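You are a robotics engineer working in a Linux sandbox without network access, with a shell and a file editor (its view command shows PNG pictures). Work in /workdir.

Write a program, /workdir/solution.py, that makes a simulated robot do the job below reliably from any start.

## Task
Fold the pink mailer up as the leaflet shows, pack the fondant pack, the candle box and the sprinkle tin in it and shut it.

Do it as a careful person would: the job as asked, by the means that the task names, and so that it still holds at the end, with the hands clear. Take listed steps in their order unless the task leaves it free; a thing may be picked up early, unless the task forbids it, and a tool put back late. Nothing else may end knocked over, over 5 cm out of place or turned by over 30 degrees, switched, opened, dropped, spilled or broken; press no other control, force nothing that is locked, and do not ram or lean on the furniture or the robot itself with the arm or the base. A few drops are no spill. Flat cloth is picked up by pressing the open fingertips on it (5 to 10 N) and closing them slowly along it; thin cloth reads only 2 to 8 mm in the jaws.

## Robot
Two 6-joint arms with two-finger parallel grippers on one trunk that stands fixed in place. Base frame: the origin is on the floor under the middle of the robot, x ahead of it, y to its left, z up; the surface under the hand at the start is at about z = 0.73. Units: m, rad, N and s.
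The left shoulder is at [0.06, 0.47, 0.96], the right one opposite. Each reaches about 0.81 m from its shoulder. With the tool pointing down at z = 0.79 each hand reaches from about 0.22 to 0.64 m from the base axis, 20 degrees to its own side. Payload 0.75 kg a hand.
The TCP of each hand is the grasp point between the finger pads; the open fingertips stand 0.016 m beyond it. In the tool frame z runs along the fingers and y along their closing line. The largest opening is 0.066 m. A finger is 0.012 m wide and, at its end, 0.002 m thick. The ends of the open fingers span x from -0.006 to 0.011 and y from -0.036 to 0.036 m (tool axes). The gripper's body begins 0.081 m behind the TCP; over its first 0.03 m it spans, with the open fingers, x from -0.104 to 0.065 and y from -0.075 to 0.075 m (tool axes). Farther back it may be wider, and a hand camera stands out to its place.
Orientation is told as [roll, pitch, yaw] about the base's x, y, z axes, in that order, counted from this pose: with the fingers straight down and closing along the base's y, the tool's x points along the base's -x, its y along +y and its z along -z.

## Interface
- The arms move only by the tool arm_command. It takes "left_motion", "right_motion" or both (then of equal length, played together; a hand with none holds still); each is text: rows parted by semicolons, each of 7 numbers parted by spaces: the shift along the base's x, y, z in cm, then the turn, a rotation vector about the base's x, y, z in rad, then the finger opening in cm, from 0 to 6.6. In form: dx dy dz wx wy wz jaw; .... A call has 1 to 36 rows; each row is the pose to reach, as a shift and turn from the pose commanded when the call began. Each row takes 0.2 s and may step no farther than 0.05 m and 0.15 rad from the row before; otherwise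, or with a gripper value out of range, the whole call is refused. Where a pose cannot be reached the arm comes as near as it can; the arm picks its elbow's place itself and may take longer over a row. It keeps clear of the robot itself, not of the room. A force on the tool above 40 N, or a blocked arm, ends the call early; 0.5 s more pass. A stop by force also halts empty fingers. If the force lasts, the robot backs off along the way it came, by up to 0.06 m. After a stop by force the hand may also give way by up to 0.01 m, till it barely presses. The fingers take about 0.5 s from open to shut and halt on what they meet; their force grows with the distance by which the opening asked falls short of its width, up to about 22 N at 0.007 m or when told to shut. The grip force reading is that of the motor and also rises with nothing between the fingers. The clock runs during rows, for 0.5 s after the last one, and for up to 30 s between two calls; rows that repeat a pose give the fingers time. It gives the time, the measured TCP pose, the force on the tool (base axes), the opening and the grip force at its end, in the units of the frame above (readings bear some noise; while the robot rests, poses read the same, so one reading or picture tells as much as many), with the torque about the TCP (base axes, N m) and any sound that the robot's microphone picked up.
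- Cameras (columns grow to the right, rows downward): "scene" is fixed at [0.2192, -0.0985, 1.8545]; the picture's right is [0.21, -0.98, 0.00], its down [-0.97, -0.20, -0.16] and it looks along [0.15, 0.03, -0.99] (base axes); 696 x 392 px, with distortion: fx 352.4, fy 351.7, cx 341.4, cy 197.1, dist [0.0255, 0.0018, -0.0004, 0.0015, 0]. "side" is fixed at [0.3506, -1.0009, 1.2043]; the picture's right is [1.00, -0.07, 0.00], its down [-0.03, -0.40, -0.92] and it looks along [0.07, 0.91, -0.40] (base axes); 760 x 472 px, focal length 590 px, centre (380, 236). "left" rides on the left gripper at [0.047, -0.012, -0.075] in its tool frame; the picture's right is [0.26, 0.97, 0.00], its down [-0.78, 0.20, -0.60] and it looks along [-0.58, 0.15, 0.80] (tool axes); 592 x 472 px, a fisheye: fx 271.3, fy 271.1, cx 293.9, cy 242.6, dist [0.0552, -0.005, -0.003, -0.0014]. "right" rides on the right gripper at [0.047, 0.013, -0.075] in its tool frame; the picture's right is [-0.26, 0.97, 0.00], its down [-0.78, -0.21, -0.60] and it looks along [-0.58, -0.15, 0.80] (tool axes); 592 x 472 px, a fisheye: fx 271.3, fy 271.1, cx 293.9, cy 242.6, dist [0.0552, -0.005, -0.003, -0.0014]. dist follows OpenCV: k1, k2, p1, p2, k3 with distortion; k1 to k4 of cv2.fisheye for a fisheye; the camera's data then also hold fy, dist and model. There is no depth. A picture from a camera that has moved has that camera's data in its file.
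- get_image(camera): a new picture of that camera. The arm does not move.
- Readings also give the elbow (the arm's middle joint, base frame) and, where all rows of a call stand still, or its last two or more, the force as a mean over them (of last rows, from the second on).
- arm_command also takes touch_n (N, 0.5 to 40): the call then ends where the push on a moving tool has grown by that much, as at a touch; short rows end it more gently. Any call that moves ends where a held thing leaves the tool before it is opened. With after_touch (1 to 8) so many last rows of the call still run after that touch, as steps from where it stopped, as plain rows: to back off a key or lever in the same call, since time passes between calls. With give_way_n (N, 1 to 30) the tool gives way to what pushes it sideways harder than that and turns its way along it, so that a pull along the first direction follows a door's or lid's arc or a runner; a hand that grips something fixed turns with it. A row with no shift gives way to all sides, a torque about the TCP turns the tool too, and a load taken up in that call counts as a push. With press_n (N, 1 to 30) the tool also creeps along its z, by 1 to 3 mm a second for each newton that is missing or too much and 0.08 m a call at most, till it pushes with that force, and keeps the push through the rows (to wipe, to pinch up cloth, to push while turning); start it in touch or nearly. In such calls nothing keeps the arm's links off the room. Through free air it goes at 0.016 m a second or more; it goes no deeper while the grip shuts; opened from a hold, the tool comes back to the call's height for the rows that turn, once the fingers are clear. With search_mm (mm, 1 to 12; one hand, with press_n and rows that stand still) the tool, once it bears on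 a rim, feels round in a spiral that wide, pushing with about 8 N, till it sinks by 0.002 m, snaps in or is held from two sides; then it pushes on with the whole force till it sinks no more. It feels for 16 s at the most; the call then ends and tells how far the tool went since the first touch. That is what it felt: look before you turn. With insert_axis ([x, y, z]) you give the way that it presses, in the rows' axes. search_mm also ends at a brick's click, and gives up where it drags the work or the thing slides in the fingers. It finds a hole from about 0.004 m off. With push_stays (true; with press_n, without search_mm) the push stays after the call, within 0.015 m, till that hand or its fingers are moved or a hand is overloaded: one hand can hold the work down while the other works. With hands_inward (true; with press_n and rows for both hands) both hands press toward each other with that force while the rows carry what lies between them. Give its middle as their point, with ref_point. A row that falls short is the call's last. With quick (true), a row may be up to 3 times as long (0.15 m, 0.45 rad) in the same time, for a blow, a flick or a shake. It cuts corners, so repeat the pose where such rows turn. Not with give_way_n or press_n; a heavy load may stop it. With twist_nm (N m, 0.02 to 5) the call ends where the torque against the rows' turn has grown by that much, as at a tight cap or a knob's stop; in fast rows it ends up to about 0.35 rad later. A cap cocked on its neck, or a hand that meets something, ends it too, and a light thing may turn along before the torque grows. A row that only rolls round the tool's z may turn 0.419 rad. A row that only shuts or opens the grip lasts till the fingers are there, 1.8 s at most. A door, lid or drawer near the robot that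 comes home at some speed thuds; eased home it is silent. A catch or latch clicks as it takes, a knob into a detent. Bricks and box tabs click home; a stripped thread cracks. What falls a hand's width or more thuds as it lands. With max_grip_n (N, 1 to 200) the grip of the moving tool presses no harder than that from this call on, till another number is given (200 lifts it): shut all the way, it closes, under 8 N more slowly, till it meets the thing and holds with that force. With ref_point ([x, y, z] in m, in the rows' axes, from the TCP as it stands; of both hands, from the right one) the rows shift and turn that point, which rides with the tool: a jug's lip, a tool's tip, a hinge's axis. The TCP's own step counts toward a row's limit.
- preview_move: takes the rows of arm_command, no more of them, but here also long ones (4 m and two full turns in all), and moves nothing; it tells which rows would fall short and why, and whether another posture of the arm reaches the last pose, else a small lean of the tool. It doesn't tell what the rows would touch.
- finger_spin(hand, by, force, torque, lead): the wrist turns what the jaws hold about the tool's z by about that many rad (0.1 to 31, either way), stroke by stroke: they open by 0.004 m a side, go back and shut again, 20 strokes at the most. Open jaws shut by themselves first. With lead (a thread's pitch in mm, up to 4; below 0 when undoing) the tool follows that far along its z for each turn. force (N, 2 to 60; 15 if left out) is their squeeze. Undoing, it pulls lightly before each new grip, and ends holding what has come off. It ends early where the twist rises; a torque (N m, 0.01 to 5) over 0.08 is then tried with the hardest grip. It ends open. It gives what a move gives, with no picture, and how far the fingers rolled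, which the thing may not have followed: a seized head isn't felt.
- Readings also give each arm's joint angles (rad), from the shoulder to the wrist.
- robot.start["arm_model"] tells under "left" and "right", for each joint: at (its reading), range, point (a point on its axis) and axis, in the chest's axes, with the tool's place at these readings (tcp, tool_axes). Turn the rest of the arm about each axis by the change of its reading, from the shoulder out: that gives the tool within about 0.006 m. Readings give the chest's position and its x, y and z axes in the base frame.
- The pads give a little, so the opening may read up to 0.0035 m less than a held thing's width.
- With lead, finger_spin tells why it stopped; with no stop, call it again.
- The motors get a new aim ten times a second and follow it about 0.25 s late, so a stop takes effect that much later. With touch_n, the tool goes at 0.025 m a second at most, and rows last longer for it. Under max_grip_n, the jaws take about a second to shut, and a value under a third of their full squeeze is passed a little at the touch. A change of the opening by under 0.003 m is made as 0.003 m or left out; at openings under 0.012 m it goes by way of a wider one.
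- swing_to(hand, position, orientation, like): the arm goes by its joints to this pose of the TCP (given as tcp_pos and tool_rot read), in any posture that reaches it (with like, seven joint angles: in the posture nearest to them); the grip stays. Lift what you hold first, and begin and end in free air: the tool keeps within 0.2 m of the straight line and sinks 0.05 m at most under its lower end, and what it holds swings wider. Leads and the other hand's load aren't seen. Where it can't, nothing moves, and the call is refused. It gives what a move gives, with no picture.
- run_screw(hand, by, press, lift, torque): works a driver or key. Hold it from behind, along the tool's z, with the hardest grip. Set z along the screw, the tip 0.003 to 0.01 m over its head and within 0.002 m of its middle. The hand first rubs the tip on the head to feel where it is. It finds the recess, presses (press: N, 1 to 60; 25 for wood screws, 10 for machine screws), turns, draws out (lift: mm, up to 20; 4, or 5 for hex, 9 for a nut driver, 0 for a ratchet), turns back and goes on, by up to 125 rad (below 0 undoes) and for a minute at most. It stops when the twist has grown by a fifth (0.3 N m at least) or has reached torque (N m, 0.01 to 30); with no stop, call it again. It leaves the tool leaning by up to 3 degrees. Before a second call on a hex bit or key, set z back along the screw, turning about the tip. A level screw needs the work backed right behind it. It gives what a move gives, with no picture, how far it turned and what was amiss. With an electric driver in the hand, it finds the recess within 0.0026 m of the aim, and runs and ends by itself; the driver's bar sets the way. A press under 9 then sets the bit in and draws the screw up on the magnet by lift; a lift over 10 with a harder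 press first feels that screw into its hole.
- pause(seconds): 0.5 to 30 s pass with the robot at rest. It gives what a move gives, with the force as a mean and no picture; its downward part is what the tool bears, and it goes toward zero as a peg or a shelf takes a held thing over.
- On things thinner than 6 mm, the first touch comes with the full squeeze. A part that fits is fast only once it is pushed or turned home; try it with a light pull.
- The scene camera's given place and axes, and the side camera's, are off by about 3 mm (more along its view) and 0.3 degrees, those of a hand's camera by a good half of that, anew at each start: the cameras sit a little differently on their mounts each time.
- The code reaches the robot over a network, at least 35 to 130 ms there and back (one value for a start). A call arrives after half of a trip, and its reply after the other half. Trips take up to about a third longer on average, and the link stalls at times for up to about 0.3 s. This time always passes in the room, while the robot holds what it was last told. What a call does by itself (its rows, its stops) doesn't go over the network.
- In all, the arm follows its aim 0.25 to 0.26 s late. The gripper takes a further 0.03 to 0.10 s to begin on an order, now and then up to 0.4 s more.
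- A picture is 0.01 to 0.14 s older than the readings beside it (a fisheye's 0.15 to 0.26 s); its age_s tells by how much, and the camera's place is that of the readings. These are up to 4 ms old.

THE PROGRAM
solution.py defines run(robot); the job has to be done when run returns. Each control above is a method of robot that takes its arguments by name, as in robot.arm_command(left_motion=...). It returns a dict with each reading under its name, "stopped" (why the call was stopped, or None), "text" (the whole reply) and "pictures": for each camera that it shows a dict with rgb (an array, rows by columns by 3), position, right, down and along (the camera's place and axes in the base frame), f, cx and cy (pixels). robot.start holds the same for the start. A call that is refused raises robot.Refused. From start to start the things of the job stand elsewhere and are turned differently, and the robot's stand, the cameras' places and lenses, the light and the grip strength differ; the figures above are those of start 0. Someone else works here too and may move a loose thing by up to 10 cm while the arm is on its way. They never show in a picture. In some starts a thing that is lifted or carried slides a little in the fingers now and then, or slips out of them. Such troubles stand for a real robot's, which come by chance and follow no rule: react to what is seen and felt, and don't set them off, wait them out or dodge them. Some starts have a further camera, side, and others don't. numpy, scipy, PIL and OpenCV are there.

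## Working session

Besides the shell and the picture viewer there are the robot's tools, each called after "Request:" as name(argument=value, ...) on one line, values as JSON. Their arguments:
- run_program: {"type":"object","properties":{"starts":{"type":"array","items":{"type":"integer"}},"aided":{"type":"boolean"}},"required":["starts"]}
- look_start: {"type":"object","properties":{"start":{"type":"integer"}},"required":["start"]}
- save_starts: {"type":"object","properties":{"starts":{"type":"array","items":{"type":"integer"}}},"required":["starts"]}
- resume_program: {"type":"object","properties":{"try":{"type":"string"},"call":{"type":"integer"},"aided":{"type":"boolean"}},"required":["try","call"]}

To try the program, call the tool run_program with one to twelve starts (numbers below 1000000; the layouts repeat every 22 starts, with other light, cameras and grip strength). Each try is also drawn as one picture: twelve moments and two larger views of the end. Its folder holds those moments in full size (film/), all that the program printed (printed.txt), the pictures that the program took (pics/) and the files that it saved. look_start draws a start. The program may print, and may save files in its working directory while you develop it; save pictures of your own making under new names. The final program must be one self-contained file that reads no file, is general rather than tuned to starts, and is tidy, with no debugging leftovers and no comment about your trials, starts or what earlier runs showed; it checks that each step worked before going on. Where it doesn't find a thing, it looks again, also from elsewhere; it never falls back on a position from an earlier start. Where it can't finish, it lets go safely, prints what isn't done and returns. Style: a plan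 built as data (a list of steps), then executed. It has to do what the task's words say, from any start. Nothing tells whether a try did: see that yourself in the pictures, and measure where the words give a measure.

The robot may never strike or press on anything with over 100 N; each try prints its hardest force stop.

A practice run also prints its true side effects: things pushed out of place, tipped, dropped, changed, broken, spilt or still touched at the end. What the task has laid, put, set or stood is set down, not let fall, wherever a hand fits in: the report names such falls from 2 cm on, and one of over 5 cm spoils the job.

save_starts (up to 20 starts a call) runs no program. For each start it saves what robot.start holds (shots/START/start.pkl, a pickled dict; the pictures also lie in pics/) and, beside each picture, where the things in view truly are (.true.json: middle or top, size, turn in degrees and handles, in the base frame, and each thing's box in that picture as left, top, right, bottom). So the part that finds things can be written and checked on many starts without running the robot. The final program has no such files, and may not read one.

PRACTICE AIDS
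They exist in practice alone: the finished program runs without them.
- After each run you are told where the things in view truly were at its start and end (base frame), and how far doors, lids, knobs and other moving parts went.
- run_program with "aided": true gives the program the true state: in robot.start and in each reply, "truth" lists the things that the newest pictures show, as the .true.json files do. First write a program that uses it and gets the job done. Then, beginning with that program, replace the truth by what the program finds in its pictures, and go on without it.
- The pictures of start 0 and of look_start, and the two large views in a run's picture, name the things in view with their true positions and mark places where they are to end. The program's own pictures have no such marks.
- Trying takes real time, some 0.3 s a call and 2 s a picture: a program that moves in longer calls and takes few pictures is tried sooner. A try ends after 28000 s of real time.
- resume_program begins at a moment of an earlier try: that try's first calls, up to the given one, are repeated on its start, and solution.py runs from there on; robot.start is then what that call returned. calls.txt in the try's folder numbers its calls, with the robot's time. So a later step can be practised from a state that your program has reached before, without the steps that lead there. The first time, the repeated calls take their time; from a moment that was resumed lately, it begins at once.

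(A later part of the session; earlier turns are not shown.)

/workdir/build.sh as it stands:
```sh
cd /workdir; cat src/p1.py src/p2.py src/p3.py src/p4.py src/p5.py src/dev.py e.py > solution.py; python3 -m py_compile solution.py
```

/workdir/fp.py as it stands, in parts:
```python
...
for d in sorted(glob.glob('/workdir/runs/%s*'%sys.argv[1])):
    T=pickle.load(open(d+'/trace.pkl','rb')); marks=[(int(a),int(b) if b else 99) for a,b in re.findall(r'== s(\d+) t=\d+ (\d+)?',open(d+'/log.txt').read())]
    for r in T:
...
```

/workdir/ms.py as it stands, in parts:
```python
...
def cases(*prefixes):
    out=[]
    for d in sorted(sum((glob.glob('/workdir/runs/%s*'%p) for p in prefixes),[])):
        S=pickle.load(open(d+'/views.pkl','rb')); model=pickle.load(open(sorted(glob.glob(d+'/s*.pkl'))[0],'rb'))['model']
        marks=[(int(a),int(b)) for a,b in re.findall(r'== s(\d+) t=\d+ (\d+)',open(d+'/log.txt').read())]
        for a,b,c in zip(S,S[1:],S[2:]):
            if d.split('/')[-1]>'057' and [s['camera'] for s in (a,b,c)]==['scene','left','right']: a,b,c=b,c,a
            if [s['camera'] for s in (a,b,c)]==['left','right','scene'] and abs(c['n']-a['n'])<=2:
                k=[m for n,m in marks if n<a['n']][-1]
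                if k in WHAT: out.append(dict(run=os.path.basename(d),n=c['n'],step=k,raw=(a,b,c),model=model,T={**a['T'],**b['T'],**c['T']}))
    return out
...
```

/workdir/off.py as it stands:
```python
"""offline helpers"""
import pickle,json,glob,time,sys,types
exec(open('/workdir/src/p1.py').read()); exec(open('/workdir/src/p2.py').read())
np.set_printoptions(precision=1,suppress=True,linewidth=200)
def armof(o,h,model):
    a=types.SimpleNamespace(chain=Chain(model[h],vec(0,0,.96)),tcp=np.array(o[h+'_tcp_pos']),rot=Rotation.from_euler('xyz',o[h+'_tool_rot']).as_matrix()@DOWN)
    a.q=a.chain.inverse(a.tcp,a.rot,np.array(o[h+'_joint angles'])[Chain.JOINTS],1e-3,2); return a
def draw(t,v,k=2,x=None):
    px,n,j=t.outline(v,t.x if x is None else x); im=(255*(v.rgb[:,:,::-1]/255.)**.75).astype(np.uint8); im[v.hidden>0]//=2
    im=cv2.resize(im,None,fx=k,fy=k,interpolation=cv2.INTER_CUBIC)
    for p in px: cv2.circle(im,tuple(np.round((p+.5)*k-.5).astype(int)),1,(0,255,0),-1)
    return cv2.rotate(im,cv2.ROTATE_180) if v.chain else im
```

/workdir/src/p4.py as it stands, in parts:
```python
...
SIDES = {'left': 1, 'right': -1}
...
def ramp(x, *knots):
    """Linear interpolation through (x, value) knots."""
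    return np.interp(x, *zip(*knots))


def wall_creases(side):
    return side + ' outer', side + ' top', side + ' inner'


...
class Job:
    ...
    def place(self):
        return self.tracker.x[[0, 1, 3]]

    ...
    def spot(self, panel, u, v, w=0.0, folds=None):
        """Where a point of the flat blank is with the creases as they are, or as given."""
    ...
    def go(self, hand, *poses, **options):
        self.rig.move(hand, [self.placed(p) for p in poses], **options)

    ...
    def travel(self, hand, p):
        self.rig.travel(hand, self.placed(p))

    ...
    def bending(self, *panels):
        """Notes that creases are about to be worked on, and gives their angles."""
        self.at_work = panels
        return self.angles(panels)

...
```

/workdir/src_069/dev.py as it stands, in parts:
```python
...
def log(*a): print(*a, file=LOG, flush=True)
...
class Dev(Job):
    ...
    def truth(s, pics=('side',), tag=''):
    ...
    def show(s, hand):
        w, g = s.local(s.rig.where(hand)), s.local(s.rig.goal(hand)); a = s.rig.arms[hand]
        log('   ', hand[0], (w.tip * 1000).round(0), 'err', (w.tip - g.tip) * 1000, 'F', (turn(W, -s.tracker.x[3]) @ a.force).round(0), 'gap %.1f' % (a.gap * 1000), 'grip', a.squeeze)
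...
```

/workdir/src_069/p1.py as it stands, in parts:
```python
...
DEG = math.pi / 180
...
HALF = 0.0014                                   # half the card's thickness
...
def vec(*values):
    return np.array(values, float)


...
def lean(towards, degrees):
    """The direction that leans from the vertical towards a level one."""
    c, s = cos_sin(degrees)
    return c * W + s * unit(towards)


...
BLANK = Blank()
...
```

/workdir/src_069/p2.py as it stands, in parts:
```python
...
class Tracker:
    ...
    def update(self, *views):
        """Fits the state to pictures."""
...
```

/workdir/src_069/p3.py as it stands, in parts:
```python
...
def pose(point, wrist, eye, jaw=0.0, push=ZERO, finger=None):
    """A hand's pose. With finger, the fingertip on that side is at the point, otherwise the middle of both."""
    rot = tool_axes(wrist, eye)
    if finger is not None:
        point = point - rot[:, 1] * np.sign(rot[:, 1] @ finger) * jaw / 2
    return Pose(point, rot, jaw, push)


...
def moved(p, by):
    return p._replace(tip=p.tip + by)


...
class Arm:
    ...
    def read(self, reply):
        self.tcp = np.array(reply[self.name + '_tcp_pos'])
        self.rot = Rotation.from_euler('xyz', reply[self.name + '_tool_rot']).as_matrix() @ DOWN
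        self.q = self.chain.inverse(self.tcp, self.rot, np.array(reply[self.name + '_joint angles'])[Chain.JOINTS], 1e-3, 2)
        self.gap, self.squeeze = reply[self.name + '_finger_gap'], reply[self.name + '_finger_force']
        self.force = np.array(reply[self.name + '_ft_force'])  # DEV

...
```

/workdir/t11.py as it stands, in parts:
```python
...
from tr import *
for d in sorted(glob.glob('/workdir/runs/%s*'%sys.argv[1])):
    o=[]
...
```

Request:
resume_program(try="069_start139", call=339, aided=true)

```text
start 139: the program ran to its end; ended at 749 s after 24 calls; force stops 0; side effects: kit box left inner is still touched; picture: runs/073_start139/film.png
truly, at the start (base frame, m): pink mailer middle [0.306, -0.347, 0.731], turned -146.0 degrees; fondant pack middle [0.413, 0.142, 0.746], turned -50.0 degrees; pink mailer inside top [0.309, -0.351, 0.733], turned -146.0 degrees; candle box middle [0.476, 0.206, 0.746], turned -41.0 degrees; sprinkle tin middle [0.35, 0.078, 0.746], turned -45.0 degrees; pink mailer left outer wall middle [0.414, -0.274, 0.731], turned to -0.0 degrees (shut 90.0, open 0.0); pink mailer left back ear middle [0.456, -0.359, 0.731], turned to 0.0 degrees (shut 90.0, open 0.0); pink mailer left wall top middle [0.447, -0.251, 0.731], turned to 0.0 degrees (shut 90.0, open 0.0); pink mailer left inner wall middle [0.479, -0.229, 0.731], turned to 0.0 degrees (shut 90.0, open 0.0); pink mailer back wall middle [0.36, -0.426, 0.731], turned to -0.0 degrees (shut 90.0, open 0.0); pink mailer left front ear middle [0.349, -0.204, 0.731], turned to -0.0 degrees (shut 90.0, open 0.0); pink mailer left lid wing middle [0.503, -0.442, 0.731], turned to 0.0 degrees (shut 90.0, open 0.0); pink mailer front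 wall middle [0.253, -0.269, 0.731], turned to 0.0 degrees (shut 90.0, open 0.0); goods board middle [0.413, 0.142, 0.734], turned -45.0 degrees; pink mailer lid middle [0.413, -0.504, 0.731], turned to -0.0 degrees (shut 90.0, open 0.0); pink mailer right back ear middle [0.263, -0.491, 0.731], turned to -0.0 degrees (shut 90.0, open 0.0)
truly, at the end (base frame, m): pink mailer middle [0.38, -0.243, 0.732], turned 104.0 degrees; fondant pack middle [0.413, 0.142, 0.746], turned -50.0 degrees; pink mailer inside top [0.376, -0.244, 0.733], turned 104.0 degrees; candle box middle [0.476, 0.206, 0.746], turned -41.0 degrees; sprinkle tin middle [0.35, 0.078, 0.746], turned -45.0 degrees; pink mailer left inner wall middle [0.418, -0.394, 0.817], turned to 40.1 degrees (shut 90.0, open 0.0); pink mailer right wall top middle [0.358, -0.156, 0.804], turned to 93.3 degrees (shut 90.0, open 0.0); pink mailer right outer wall middle [0.357, -0.152, 0.768], turned to 89.6 degrees (shut 90.0, open 0.0); pink mailer right front ear middle [0.391, -0.148, 0.768], turned to 89.5 degrees (shut 90.0, open 0.0); pink mailer right inner wall middle [0.359, -0.159, 0.768], turned to 86.1 degrees (shut 90.0, open 0.0); pink mailer left wall top middle [0.417, -0.392, 0.779], turned to 11.4 degrees (shut 90.0, open 0.0); pink mailer left lid wing middle [0.353, -0.362, 0.862], turned to 1.5 degrees (shut 90.0, open 0.0); pink mailer right back ear middle [0.326, -0.164, 0.767], turned to 89.5 degrees (shut 90.0, open 0.0); pink mailer right lid wing middle [0.299, -0.151, 0.862], turned to 0.0 degrees (shut 90.0, open 0.0); pink mailer left outer wall middle [0.409, -0.362, 0.754], turned to 37.8 degrees (shut 90.0, open 0.0); pink mailer left front ear middle [0.434, -0.319, 0.768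], turned to 97.0 degrees (shut 90.0, open 0.0)
truly, parts that move: pink mailer left outer wall turns from 90 (shut) to 0 (open) degrees: -0 at the start, -0 to 49.2 on the way, 37.8 at the end; pink mailer left back ear turns from 90 (shut) to 0 (open) degrees: 0 at the start, 0 to 0 on the way, 0 at the end; pink mailer left wall top turns from 90 (shut) to 0 (open) degrees: 0 at the start, 0 to 12.6 on the way, 11.4 at the end; pink mailer left inner wall turns from 90 (shut) to 0 (open) degrees: 0 at the start, 0 to 40.2 on the way, 40.1 at the end; pink mailer back wall turns from 90 (shut) to 0 (open) degrees: -0 at the start, -0 to 89.5 on the way, 89.5 at the end; pink mailer left front ear turns from 90 (shut) to 0 (open) degrees: -0 at the start, -0 to 97.3 on the way, 97 at the end; pink mailer left lid wing turns from 90 (shut) to 0 (open) degrees: 0 at the start, 0 to 1.6 on the way, 1.5 at the end; pink mailer front wall turns from 90 (shut) to 0 (open) degrees: 0 at the start, 0 to 88 on the way, 88 at the end
```

```bash
cd /workdir; grep -v TRUE runs/073_start139/log.txt | cut -c1-200
```

```text
   TEXT 343 stopped in row 30 (right hand): the arm was blocked; the commanded pose is now the measured one
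stuck 345 [47.9, 10.2, 30.5, 97.7, 89.4, 88.0, 89.5] [ 367. -205.  736.] 106.0 3
    r [ -6. 144. 135.] err [0. 0. 0.] F [-5.  2.  0.] gap 0.0 grip 26.1
anchored 348 [49.2, 9.2, 28.9, 97.7, 89.4, 88.0, 89.5] [ 366. -205.  735.] 105.0 2
    r [ -4. 144. 135.] err [0. 0. 0.] F [-0.  1.  1.] gap 0.0 grip 26.2
back 351 [44.8, 10.6, 32.3, 97.7, 89.4, 88.0, 89.5] [ 370. -207.  734.] 104.0 2
    r [ -4. 152. 128.] err [-0.5  0.3  0.2] F [-2. -1.  4.] gap 0.0 grip 26.5
back 354 [43.9, 11.5, 33.9, 97.3, 89.4, 88.0, 89.5] [ 371. -212.  732.] 104.0 0
    r [ -4. 161. 121.] err [-0.1  0.7 -0.1] F [ 0. -1.  3.] gap 0.0 grip 25.6
back 357 [36.4, 12.5, 40.2, 97.2, 89.4, 88.0, 89.5] [ 370. -214.  732.] 104.0 0
    r [ -3. 169. 113.] err [ 1.   0.5 -0.7] F [ 6. -2.  2.] gap 0.0 grip 26.2
out 360 [37.9, 11.5, 39.9, 97.1, 89.4, 88.0, 89.5] [ 376. -229.  732.] 104.0 0
    r [ -5. 183. 115.] err [-1.   0.2  0.7] F [ 8. -3.  2.] gap 0.0 grip 25.8
out 363 [37.8, 11.4, 40.1, 97.0, 89.4, 88.0, 89.5] [ 380. -243.  732.] 104.0 0
    r [ -5. 198. 115.] err [-0.7  0.3  0.5] F [ 9. -3.  2.] gap 0.0 grip 26.4
== s363 t=749 end
```

```bash
cd /workdir && cat > e.py <<'E'
STATE = '069_start139/s339.pkl'
def state(j, what):
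    j.truth(('side', 'right'), ''); T = j.rig.T; m = T['pink mailer']
    log(what, j.rig.n, [round(T[k]['now'], 1) for k in ('left outer wall', 'left wall top', 'left inner wall') if k in T], np.array(m['centre']) * 1000, m['yaw'], m['tilt']); j.show('right')
def stroke(self, side, jaw, tilts, depth=0.016):
    def at(degrees, clear=0.0):
        folds = {outer: degrees, inner: bent + 8 * (clear == 0)}
        slope = max(degrees + top + bent, 65)
        point = self.spot(inner, 0.002, 0.2445 * out[1], -HALF, folds) - depth * lean(out, 90 - slope) + (0.002 + clear) * out
        point[2] = max(point[2], 0.005 + jaw * .7)
        return pose(point, lean(out - 0.3 * U, ramp(degrees, *tilts)), U, jaw, finger=-out)
    out, outer, inner = SIDES[side] * V, side + ' outer', side + ' inner'
    now, top, bent = self.bending(*wall_creases(side))
    first = at(now, 0.015)
    self.travel('right', moved(first, 0.05 * W))
    self.go('right', first, free=True, stay=1)
    self.go('right', *(at(d) for d in np.linspace(now, 88, 10)), pace=0.01)
    state(self, 'up')
def script(j):
    j.said = {}
    try: stroke(j, 'left', 0.004, ((20, 44), (60, 30)))
    except Failed as e: state(j, 'stuck')
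E
bash build.sh
```

```text
(no output)
```

Request:
resume_program(try="069_start139", call=339, aided=true)

```text
start 139: the program ran to its end; ended at 739 s after 5 calls; force stops 0; side effects: kit box right side is still touched; kit box right roll is still touched; kit box left inner is still touched; picture: runs/074_start139/film.png
truly, at the start (base frame, m): pink mailer middle [0.306, -0.347, 0.731], turned -146.0 degrees; fondant pack middle [0.413, 0.142, 0.746], turned -50.0 degrees; pink mailer inside top [0.309, -0.351, 0.733], turned -146.0 degrees; candle box middle [0.476, 0.206, 0.746], turned -41.0 degrees; sprinkle tin middle [0.35, 0.078, 0.746], turned -45.0 degrees; pink mailer left outer wall middle [0.414, -0.274, 0.731], turned to -0.0 degrees (shut 90.0, open 0.0); pink mailer left back ear middle [0.456, -0.359, 0.731], turned to 0.0 degrees (shut 90.0, open 0.0); pink mailer left wall top middle [0.447, -0.251, 0.731], turned to 0.0 degrees (shut 90.0, open 0.0); pink mailer left inner wall middle [0.479, -0.229, 0.731], turned to 0.0 degrees (shut 90.0, open 0.0); pink mailer back wall middle [0.36, -0.426, 0.731], turned to -0.0 degrees (shut 90.0, open 0.0); pink mailer left front ear middle [0.349, -0.204, 0.731], turned to -0.0 degrees (shut 90.0, open 0.0); pink mailer left lid wing middle [0.503, -0.442, 0.731], turned to 0.0 degrees (shut 90.0, open 0.0); pink mailer front wall middle [0.253, -0.269, 0.731], turned to 0.0 degrees (shut 90.0, open 0.0); goods board middle [0.413, 0.142, 0.734], turned -45.0 degrees; pink mailer lid middle [0.413, -0.504, 0.731], turned to -0.0 degrees (shut 90.0, open 0.0); pink mailer right back ear middle [0.263, -0.491, 0.731], turned to -0.0 degrees (shut 90.0, open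 0.0)
truly, at the end (base frame, m): pink mailer middle [0.366, -0.204, 0.735], turned 106.0 degrees; fondant pack middle [0.413, 0.142, 0.746], turned -50.0 degrees; pink mailer inside top [0.362, -0.205, 0.736], turned 106.0 degrees; candle box middle [0.476, 0.206, 0.746], turned -41.0 degrees; sprinkle tin middle [0.35, 0.078, 0.746], turned -45.0 degrees; pink mailer right wall top middle [0.341, -0.116, 0.804], turned to 93.5 degrees (shut 90.0, open 0.0); pink mailer left inner wall middle [0.405, -0.342, 0.835], turned to 31.5 degrees (shut 90.0, open 0.0); pink mailer right front ear middle [0.374, -0.108, 0.768], turned to 90.9 degrees (shut 90.0, open 0.0); pink mailer right outer wall middle [0.34, -0.114, 0.768], turned to 90.3 degrees (shut 90.0, open 0.0); pink mailer right inner wall middle [0.342, -0.12, 0.768], turned to 85.9 degrees (shut 90.0, open 0.0); pink mailer right back ear middle [0.31, -0.126, 0.767], turned to 90.9 degrees (shut 90.0, open 0.0); pink mailer left lid wing middle [0.342, -0.32, 0.869], turned to 1.4 degrees (shut 90.0, open 0.0); pink mailer left wall top middle [0.405, -0.342, 0.797], turned to 10.8 degrees (shut 90.0, open 0.0); pink mailer right lid wing middle [0.282, -0.11, 0.861], turned to 0.0 degrees (shut 90.0, open 0.0); pink mailer left outer wall middle [0.398, -0.317, 0.766], turned to 47.1 degrees (shut 90.0, open 0.0); pink mailer front wall middle [0.424, -0.187, 0.771], turned to 88.0 degrees (shut 90.0, open 0.0)
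truly, parts that move: pink mailer left outer wall turns from 90 (shut) to 0 (open) degrees: -0 at the start, -0 to 47.1 on the way, 47.1 at the end; pink mailer left back ear turns from 90 (shut) to 0 (open) degrees: 0 at the start, 0 to 0 on the way, 0 at the end; pink mailer left wall top turns from 90 (shut) to 0 (open) degrees: 0 at the start, 0 to 11 on the way, 10.8 at the end; pink mailer left inner wall turns from 90 (shut) to 0 (open) degrees: 0 at the start, 0 to 31.8 on the way, 31.5 at the end; pink mailer back wall turns from 90 (shut) to 0 (open) degrees: -0 at the start, -0 to 89.5 on the way, 89.5 at the end; pink mailer left front ear turns from 90 (shut) to 0 (open) degrees: -0 at the start, -0 to 97.7 on the way, 97.7 at the end; pink mailer left lid wing turns from 90 (shut) to 0 (open) degrees: 0 at the start, 0 to 1.4 on the way, 1.4 at the end; pink mailer front wall turns from 90 (shut) to 0 (open) degrees: 0 at the start, 0 to 88 on the way, 88 at the end
```

```bash
cd /workdir; grep -v TRUE runs/074_start139/log.txt | cut -c1-200
```

```text
   TEXT 342 stopped in row 29 (right hand): the arm was blocked (hand on something outside); the commanded pose is now the measured one
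stuck 344 [47.0, 10.9, 31.5] [ 366. -204.  735.] 106.0 2
    r [ -5. 147. 133.] err [0. 0. 0.] F [3. 1. 0.] gap 4.7 grip 0.0
== s344 t=739 end
```

```bash
cd /workdir && python3 - <<'E'
import cv2,glob,numpy as np
def g(f,c,k): i=cv2.imread(f)[c[1]:c[3],c[0]:c[2]]; return cv2.resize((255*(i/255.)**.7).astype(np.uint8),None,fx=k,fy=k,interpolation=cv2.INTER_CUBIC)
d='/workdir/runs/070_start139/pics/'
a=g(d+'393_side.png',(320,80,520,360),3); b=g(d+'394_scene.png',(300,90,510,300),4)
cv2.imwrite('/workdir/v/a.png',np.hstack([a,b]))
E
```

```text
(no output)
```

View /workdir/v/a.png

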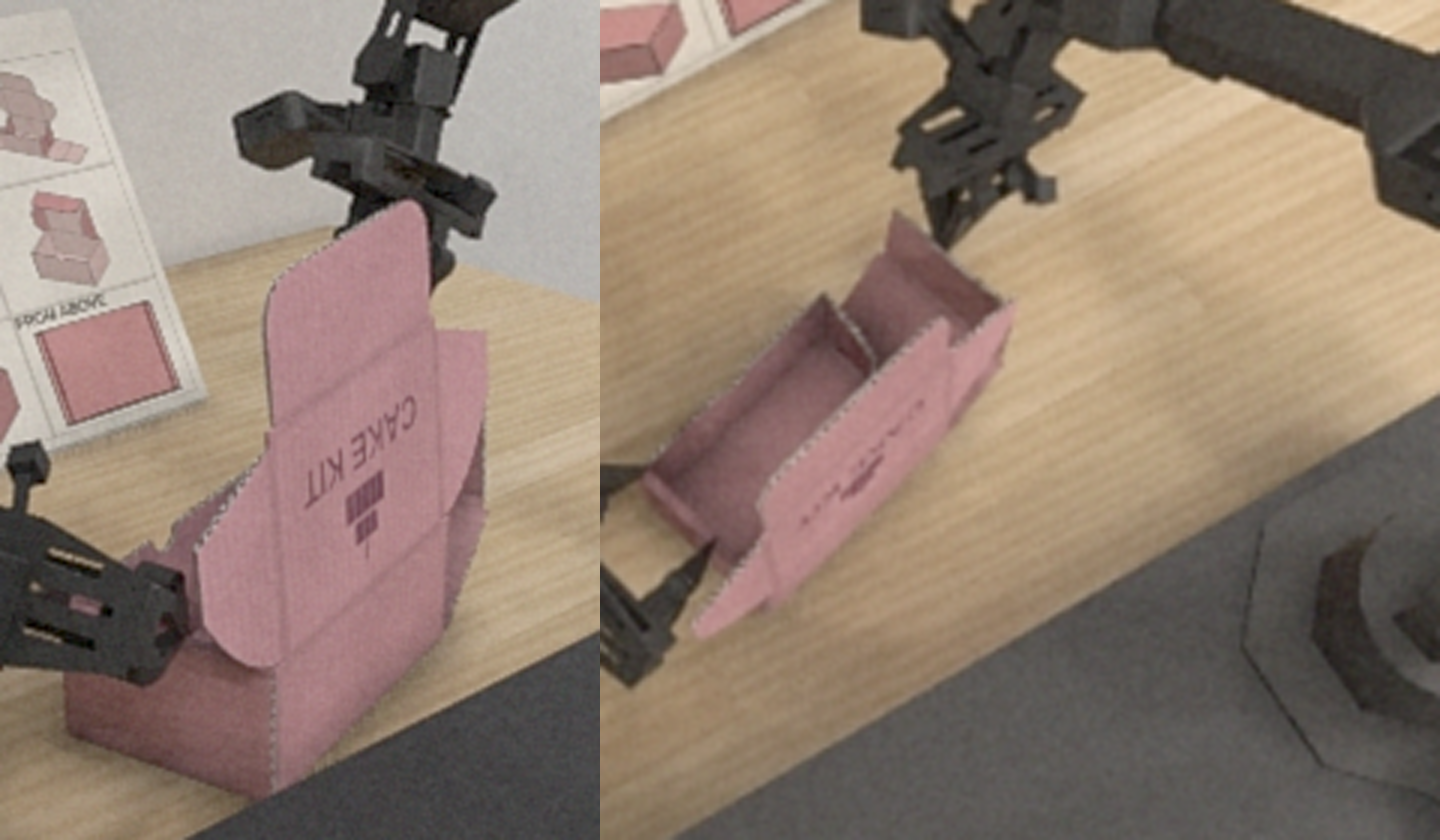

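```bash
cd /workdir && cat > t12.py <<'E'
"""room between the side flap and the wing, from the true angles in the pictures of a step"""
import sys,re,glob,pickle
from off import *
def gap(T,side):
    x=np.zeros(BLANK.size); x[2]=HALF
    for n,t in (('back','back wall'),('lid','lid'),(side+' wing',side+' lid wing')): x[BLANK.index[n]]=T[t]*DEG
    r,s,_=BLANK.place(x); k=BLANK.names.index(side+' wing'); g=1 if side=='left' else -1
    return [1000*(r[k]@vec(u,g*v,HALF)+s[k])[0] for u,v in ((.148,.117),(.183,.146))]
for d in sorted(glob.glob('/workdir/runs/%s'%sys.argv[1])):
    marks=[(int(a),int(b) if b else 99) for a,b in re.findall(r'== s(\d+) t=\d+ (\d+)?',open(d+'/log.txt').read())]+[(9999,99)]
    Vs=pickle.load(open(d+'/views.pkl','rb')); o=[]
    for step in map(int,sys.argv[2:]):
        k=[i for i,m in enumerate(marks) if m[1]==step]
        if not k: continue
        side='left' if step>10 else 'right'; T={}
        for v in Vs:
            T.update({n:t['now'] for n,t in v['T'].items() if 'now' in t})
            if v['n']>marks[k[0]][0] and v['camera']=='right': break
        o.append('%d: b%.1f l%.1f w%.1f u%s'%(step,T['back wall'],T['lid'],T[side+' lid wing'],np.array(gap(T,side))))
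    print(d[-12:],' | '.join(o))
E
OMP_NUM_THREADS=1 python3 t12.py '069*' 9 10 14 15; OMP_NUM_THREADS=1 python3 t12.py '05[89]*' 9 10 14 15
```

```text
069_start132 9: b89.7 l1.0 w0.1 u[57.7 57.2] | 10: b89.9 l0.7 w0.1 u[57.5 57.1] | 14: b89.8 l0.1 w1.3 u[57.1 56.5] | 15: b89.8 l0.1 w1.3 u[57.1 56.5]
069_start133 9: b90.4 l1.3 w0.1 u[56.6 55.5] | 10: b90.3 l1.0 w0.1 u[56.8 55.9] | 14: b90.1 l0.4 w1.3 u[56.5 55.6] | 15: b90.1 l0.4 w1.3 u[56.5 55.6]
069_start136 9: b89.3 l1.4 w0.0 u[58.3 57.9] | 10: b89.4 l1.3 w0.0 u[58.2 57.7] | 14: b89.4 l0.2 w1.3 u[57.7 57.3] | 15: b89.4 l0.2 w1.3 u[57.7 57.3]
069_start137 9: b89.5 l0.8 w0.0 u[58.2 58. ] | 10: b89.7 l0.8 w0.0 u[57.8 57.5] | 14: b89.7 l0.2 w1.2 u[57.3 56.7] | 15: b89.7 l0.2 w1.2 u[57.3 56.7]
069_start138 9: b90.2 l1.3 w0.0 u[56.9 56. ] | 10: b90.2 l1.1 w0.0 u[57.  56.2] | 14: b90.1 l0.3 w1.3 u[56.6 55.7] | 15: b90.1 l0.3 w1.3 u[56.6 55.7]
069_start139 9: b88.7 l4.9 w0.0 u[58.3 56.1] | 10: b89.1 l4.7 w0.0 u[57.7 55.4] | 14: b89.5 l4.9 w1.3 u[56.2 52.9]
069_start140 9: b90.6 l0.9 w0.0 u[56.4 55.5] | 10: b90.5 l0.8 w0.0 u[56.6 55.8] | 14: b90.0 l0.1 w1.3 u[56.8 56.1] | 15: b90.0 l0.1 w1.3 u[56.8 56.1]
069_start142 9: b90.1 l1.2 w0.0 u[57.1 56.3] | 10: b90.4 l0.9 w0.0 u[56.7 55.9] | 14: b90.2 l0.3 w1.3 u[56.4 55.4] | 15: b90.2 l0.3 w1.3 u[56.4 55.4]
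069_start144 9: b89.9 l1.1 w0.0 u[57.4 56.8] | 10: b89.7 l1.1 w0.0 u[57.8 57.3] | 14: b89.4 l0.5 w1.1 u[57.7 57.2] | 15: b89.4 l0.5 w1.1 u[57.7 57.2]
069_start145 9: b89.5 l1.5 w0.0 u[58.  57.3] | 10: b89.8 l1.2 w0.0 u[57.6 57. ] | 14: b89.8 l0.5 w1.3 u[57.  56.1] | 15: b89.8 l0.4 w1.3 u[57.  56.2]
069_start152 9: b90.2 l1.3 w0.0 u[56.9 56. ] | 10: b90.4 l1.3 w0.0 u[56.6 55.6] | 14: b90.2 l0.4 w1.3 u[56.4 55.4] | 15: b90.2 l0.4 w1.3 u[56.4 55.4]
069_start153 9: b90.5 l1.2 w0.0 u[56.5 55.5] | 10: b90.7 l1.1 w0.0 u[56.2 55.1] | 14: b90.4 l-0.0 w1.3 u[56.2 55.3] | 15: b90.4 l-0.0 w1.3 u[56.2 55.3]
s/058_start0 9: b89.7 l1.1 w0.0 u[57.8 57.3] | 10: b89.9 l1.0 w0.0 u[57.5 56.9] | 14: b89.9 l0.2 w1.2 u[57.  56.3] | 15: b89.9 l0.2 w1.2 u[57.  56.3]
s/058_start1 9: b90.0 l1.0 w0.1 u[57.3 56.6] | 10: b90.1 l0.9 w0.1 u[57.1 56.5] | 14: b90.0 l0.2 w1.3 u[56.8 56. ] | 15: b90.0 l0.2 w1.3 u[56.8 56. ]
/058_start10 9: b90.3 l1.2 w0.0 u[56.8 55.9] | 10: b90.2 l1.1 w0.0 u[57.  56.2] | 14: b90.3 l0.0 w1.2 u[56.4 55.6] | 15: b90.3 l0.0 w1.2 u[56.4 55.6]
/058_start12 9: b90.1 l1.4 w0.0 u[57.1 56.1] | 10: b90.2 l1.3 w0.0 u[56.9 56. ] | 14: b90.0 l0.4 w1.3 u[56.7 55.8] | 15: b90.0 l0.4 w1.3 u[56.7 55.8]
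/058_start13 9: b89.5 l1.4 w0.0 u[58.  57.4] | 10: b89.5 l1.3 w0.0 u[58.  57.5] | 14: b89.6 l0.5 w1.3 u[57.3 56.6] | 15: b89.6 l0.5 w1.3 u[57.3 56.6]
/058_start16 9: b90.2 l1.0 w0.0 u[57.  56.3] | 10: b90.1 l0.9 w0.0 u[57.2 56.6] | 14: b90.1 l0.2 w1.3 u[56.6 55.8] | 15: b90.1 l0.2 w1.3 u[56.6 55.8]
/058_start19 9: b89.6 l1.5 w0.0 u[57.8 57.1] | 10: b89.8 l1.3 w0.0 u[57.5 56.9] | 14: b89.9 l0.4 w1.3 u[56.8 56. ] | 15: b89.9 l0.4 w1.3 u[56.8 56. ]
/058_start20 9: b89.4 l1.1 w0.0 u[58.2 57.9] | 10: b89.2 l1.1 w0.0 u[58.5 58.4] | 14: b89.6 l0.3 w1.3 u[57.3 56.7] | 15: b89.6 l0.3 w1.3 u[57.3 56.7]
/058_start21 9: b90.1 l1.0 w0.0 u[57.2 56.5] | 10: b90.2 l0.9 w0.0 u[57.  56.4] | 14: b89.9 l0.2 w1.2 u[57.  56.3] | 15: b89.9 l0.2 w1.2 u[57.  56.3]
s/058_start6 9: b90.2 l1.0 w0.0 u[57.  56.3] | 10: b90.2 l0.9 w0.0 u[57.  56.4] | 14: b90.1 l-0.1 w1.3 u[56.7 56. ] | 15: b90.1 l-0.1 w1.3 u[56.7 56. ]
s/058_start7 9: b89.8 l1.2 w0.0 u[57.6 57. ] | 10: b89.9 l1.1 w0.0 u[57.4 56.8] | 14: b89.9 l0.2 w1.3 u[56.9 56.2] | 15: b89.9 l0.2 w1.3 u[56.9 56.2]
s/058_start8 9: b90.1 l1.0 w0.0 u[57.2 56.5] | 10: b90.5 l0.9 w0.0 u[56.6 55.7] | 14: b90.2 l0.2 w1.3 u[56.4 55.5] | 15: b90.2 l0.2 w1.3 u[56.4 55.5]
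059_start112 9: b89.4 l0.6 w0.1 u[58.3 58.3] | 10: b89.6 l0.6 w0.1 u[58.  57.8] | 14: b89.5 l0.3 w1.2 u[57.6 57.1] | 15: b89.5 l0.3 w1.2 u[57.6 57.1]
059_start113 9: b90.6 l1.3 w0.0 u[56.3 55.1] | 10: b90.6 l1.3 w0.0 u[56.3 55.1] | 14: b90.5 l0.4 w1.3 u[55.9 54.7] | 15: b90.5 l0.4 w1.3 u[55.9 54.7]
059_start114 9: b90.3 l1.0 w0.0 u[56.9 56.1] | 10: b90.3 l1.0 w0.0 u[56.9 56.1] | 14: b90.2 l0.0 w1.3 u[56.5 55.7] | 15: b90.1 l0.0 w1.3 u[56.7 55.9]
059_start115 9: b90.5 l1.0 w0.1 u[56.5 55.5] | 10: b90.4 l0.9 w0.1 u[56.7 55.8]
059_start119 9: b89.5 l1.2 w0.0 u[58.  57.6] | 10: b89.8 l0.8 w0.0 u[57.7 57.3] | 14: b90.0 l0.3 w1.3 u[56.7 55.9] | 15: b90.0 l0.3 w1.3 u[56.7 55.9]
059_start121 9: b89.7 l1.4 w0.0 u[57.7 57. ] | 10: b90.2 l0.8 w0.0 u[57.1 56.5] | 14: b90.1 l0.2 w1.3 u[56.6 55.8] | 15: b90.1 l0.2 w1.3 u[56.6 55.8]
059_start124 9: b89.7 l1.3 w0.0 u[57.7 57.1] | 10: b90.2 l0.8 w0.0 u[57.1 56.5] | 14: b90.0 l0.3 w1.3 u[56.7 55.9] | 15: b90.0 l0.3 w1.3 u[56.7 55.9]
059_start125 9: b90.5 l1.1 w0.1 u[56.5 55.4] | 10: b90.5 l1.0 w0.1 u[56.5 55.5] | 14: b90.3 l0.3 w1.3 u[56.3 55.2] | 15: b90.3 l0.3 w1.3 u[56.3 55.2]
059_start126 9: b90.3 l1.0 w0.0 u[56.9 56.1] | 10: b90.4 l0.9 w0.0 u[56.7 55.9] | 14: b90.4 l0.4 w1.3 u[56.1 54.9] | 15: b90.4 l0.4 w1.3 u[56.1 54.9]
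059_start127 9: b90.3 l1.5 w0.1 u[56.7 55.5] | 10: b90.6 l1.2 w0.0 u[56.3 55.2] | 14: b90.3 l0.2 w1.3 u[56.3 55.3] | 15: b90.3 l0.2 w1.3 u[56.3 55.3]
059_start128 9: b89.7 l1.4 w0.1 u[57.6 56.9] | 10: b90.1 l1.4 w0.1 u[57. 56.] | 14: b90.1 l0.3 w1.3 u[56.6 55.7] | 15: b90.1 l0.3 w1.3 u[56.6 55.7]
059_start129 9: b90.7 l1.4 w0.0 u[56.1 54.8] | 10: b90.6 l1.4 w0.0 u[56.3 55.1] | 14: b90.3 l0.4 w1.3 u[56.2 55.1] | 15: b90.3 l0.4 w1.3 u[56.2 55.1]
```

```bash
cd /workdir && awk '/== s[0-9]+ t=[0-9]+ 5 /{exit} {print}' runs/069_start139/log.txt | cut -c1-170; for d in runs/069_* runs/059_*; do echo -n "$(grep -A4 ' 2 fold the back' $d/log.txt | grep -m1 'TRUE@wait' | grep -o 'back=.*') | "; done; echo; OMP_NUM_THREADS=1 python3 tr.py 069_start139 2 right;  OMP_NUM_THREADS=1 python3 tr.py 069_start138 2 right
```

```text
== s0 t=0 0 find the mailer and the goods
   TRUE (0.306 -0.347 -56)
== s13 t=9 1 lift the back wall
   swivel
   TRUE (0.336 -0.294 -8)
   TRUE@wait (0.336 -0.297 -8) back=57 lbe=6
   measure@49   back 23/22
   TRUE back=22 lbe=1
== s50 t=78 2 fold the back wall up
   TRUE@wait (0.333 -0.298 -9) back=138 lid=12 lbe=-4
   measure@66   back 78/79
   TRUE back=79 lid=6
== s67 t=121 3 lift the front wall
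   drag [ 390. -270.]
   TRUE@wait (0.386 -0.280 -10) front=78 back=73
   measure@107   front 43/42
   TRUE front=42
== s108 t=216 4 fold the front wall up
   TRUE@wait front=142 lfe=-12 rfe=-12
   measure@124   front 83/84
   TRUE front=84 lfe=-1 rfe=-1
back=136 lid=6 lbe=-3 | back=137 lid=6 lbe=-4 | back=138 lid=7 lbe=-4 | back=138 lid=8 lbe=-5 | back=138 lid=7 lbe=-4 | back=138 lid=12 lbe=-4 | back=138 lid=8 lbe=-6 | back=138 lid=7 lbe=-4 | back=137 lid=7 lbe=-3 | back=137 lid=6 lbe=-3 | back=139 lid=8 lbe=-6 | back=137 lid=7 lbe=-4 | back=138 lid=7 lbe=-5 | back=139 lid=8 lbe=-6 | back=139 lid=8 lbe=-6 | back=137 lid=7 lbe=-4 | back=138 lid=8 lbe=-6 | back=138 lid=7 lbe=-4 | back=138 lid=7 lbe=-4 | back=138 lid=8 lbe=-6 | back=138 lid=7 lbe=-5 | back=138 lid=7 lbe=-5 | back=138 lid=8 lbe=-6 | back=139 lid=8 lbe=-6 | 
# 069_start139
  51 [ 79.  48. 136.] err [ 0.5 -3.7  2.6] push [0. 0. 0.] F [ 7.  6. -2.] gap 62
  52 [ -33. -214.  200.] err [-1.4 -1.6  0.1] push [0. 0. 0.] F [7. 1. 1.] gap 66
  56 [ -33. -214.  200.] err [-2.2 -1.4 -0.2] push [0. 0. 0.] F [ 6.  1. -0.] gap 66
  57 [324.  19. 127.] err [-2.3 -0.6 -0.3] push [0. 0. 0.] F [-15.  -5.  -0.] gap 0
  58 [-22.  18. 158.] err [-5.3 -1.5 89.3] push [ 0.  0. -3.] F [-0.  2.  4.] gap 0
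  59 [-18.  19.  68.] err [-1.7 -1.1 -1.1] push [ 0.  0. -3.] F [3. 1. 7.] gap 0
  60 [-19.  19.  66.] err [-2.6 -1.2 -3.1] push [ 0.  0. -3.] F [2. 1. 4.] gap 0
  62 [163.  19. 223.] err [-0.2 -1.4 -0.3] push [0. 0. 0.] F [-10.  -6.  -2.] gap 0
  63 [164.  20. 277.] err [ 0.3 -0.5  2.8] push [0. 0. 0.] F [-0. -1. -6.] gap 0
# 069_start138
  68 [ 78.  51. 127.] err [0.8 0.1 1.8] push [0. 0. 0.] F [ 8.  5. -3.] gap 62
  69 [ -88. -212.  201.] err [-0.   0.5  1.3] push [0. 0. 0.] F [ 5. -1. -0.] gap 66
  73 [ -88. -212.  201.] err [-0.6  0.4  1. ] push [0. 0. 0.] F [ 4. -1.  1.] gap 66
  74 [320.  19. 135.] err [-1.9 -1.1 -3.5] push [0. 0. 0.] F [-14.  -4.  -0.] gap 0
  75 [-21.  20. 139.] err [-4.8 -0.1 69.8] push [ 0.  0. -3.] F [-0.  1.  5.] gap 0
  76 [-15.  20.  69.] err [ 1.2 -0.1  0.5] push [ 0.  0. -3.] F [ 2. -0.  7.] gap 0
  77 [-16.  20.  68.] err [ 0.5 -0.4 -1.1] push [ 0.  0. -3.] F [ 2. -0.  5.] gap 0
  79 [163.  18. 223.] err [-0.9 -2.2 -0.7] push [0. 0. 0.] F [-11.  -4.  -2.] gap 0
  80 [164.  19. 269.] err [ 0.3 -1.2 -4.9] push [0. 0. 0.] F [-3. -2. -6.] gap 0
```

```bash
cd /workdir; ls; wc -l src/*.py; cat build.sh; cat final.py; cat e_full.py
```

```text
__pycache__
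an1.py
an2.py
an3.py
build.sh
build0.sh
build1.sh
c1.py
c10.py
c11.py
c2.py
c3.py
c4.py
c5.py
c6.py
c7.py
c8.py
c9.py
camlib.py
chk.py
chk2.py
crop.py
e.py
e_full.py
ed.py
feas.py
film.py
final.py
fit0.py
fp.py
g1.py
g2.py
kin.py
last.sh
lay.py
lib0.py
lib1.py
lib2.py
log.txt
mock.py
model.py
mont.py
ms.py
o1.txt
o2.py
o2.txt
o3.py
o4.py
o_b.txt
o_f.txt
o_q1.txt
o_q2.txt
off.py
opt.py
opt_ear.py
ov.py
pics
pk.py
rec.pkl
runs
shots
sm.py
solution.py
src
src_058
src_059
src_069
src_ctx10
src_ctx6
src_ctx8
src_ctx9
start0
t1.py
t10.py
t11.py
t12.py
t2.py
t3.py
t4.pkl
t4.py
t5.py
t6.py
t7.py
t8.py
t9.py
top.py
tr.py
v
   124 src/dev.py
   243 src/p1.py
   293 src/p2.py
   264 src/p3.py
   844 src/p4.py
   158 src/p5.py
  1926 total
cd /workdir; cat src/p1.py src/p2.py src/p3.py src/p4.py src/p5.py src/dev.py e.py > solution.py; python3 -m py_compile solution.py
"""builds the final solution.py from src/p1..p5, without the development hooks"""
import re,py_compile,sys
s=''.join(open('/workdir/src/p%d.py'%k).read() for k in range(1,6))
s=s.replace('''
    def probe(self, *_):
        pass

    def tag(self, p, **folds):
        return p
''','')
s=re.sub(r'^.*# DEV\n|^ *self\.probe\(\w*\)\n','',s,flags=re.M)
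while 'self.tag(' in s:
    i=s.index('self.tag('); j=i+9; depth=0; cut=None
    while depth>=0:
        depth+=(s[j] in '([{')-(s[j] in ')]}')
        if depth==0 and s[j]==',' and cut is None: cut=j
        j+=1
    s=s[:i]+s[i+9:cut]+s[j:]
assert not re.search(r'probe\(|\btag\b|DEV',s)
out=sys.argv[1] if len(sys.argv)>1 else '/workdir/solution.py'
open(out,'w').write(s); py_compile.compile(out,doraise=True); print(len(s.splitlines()),'lines, longest',max(map(len,s.splitlines())))
STATE = None
def script(j):
    j.boss.most = 7
    log('undone', [s.name for s in j.boss.carry_out(PLAN)]); j.withdraw(); j.truth(('side', 'scene'))
```

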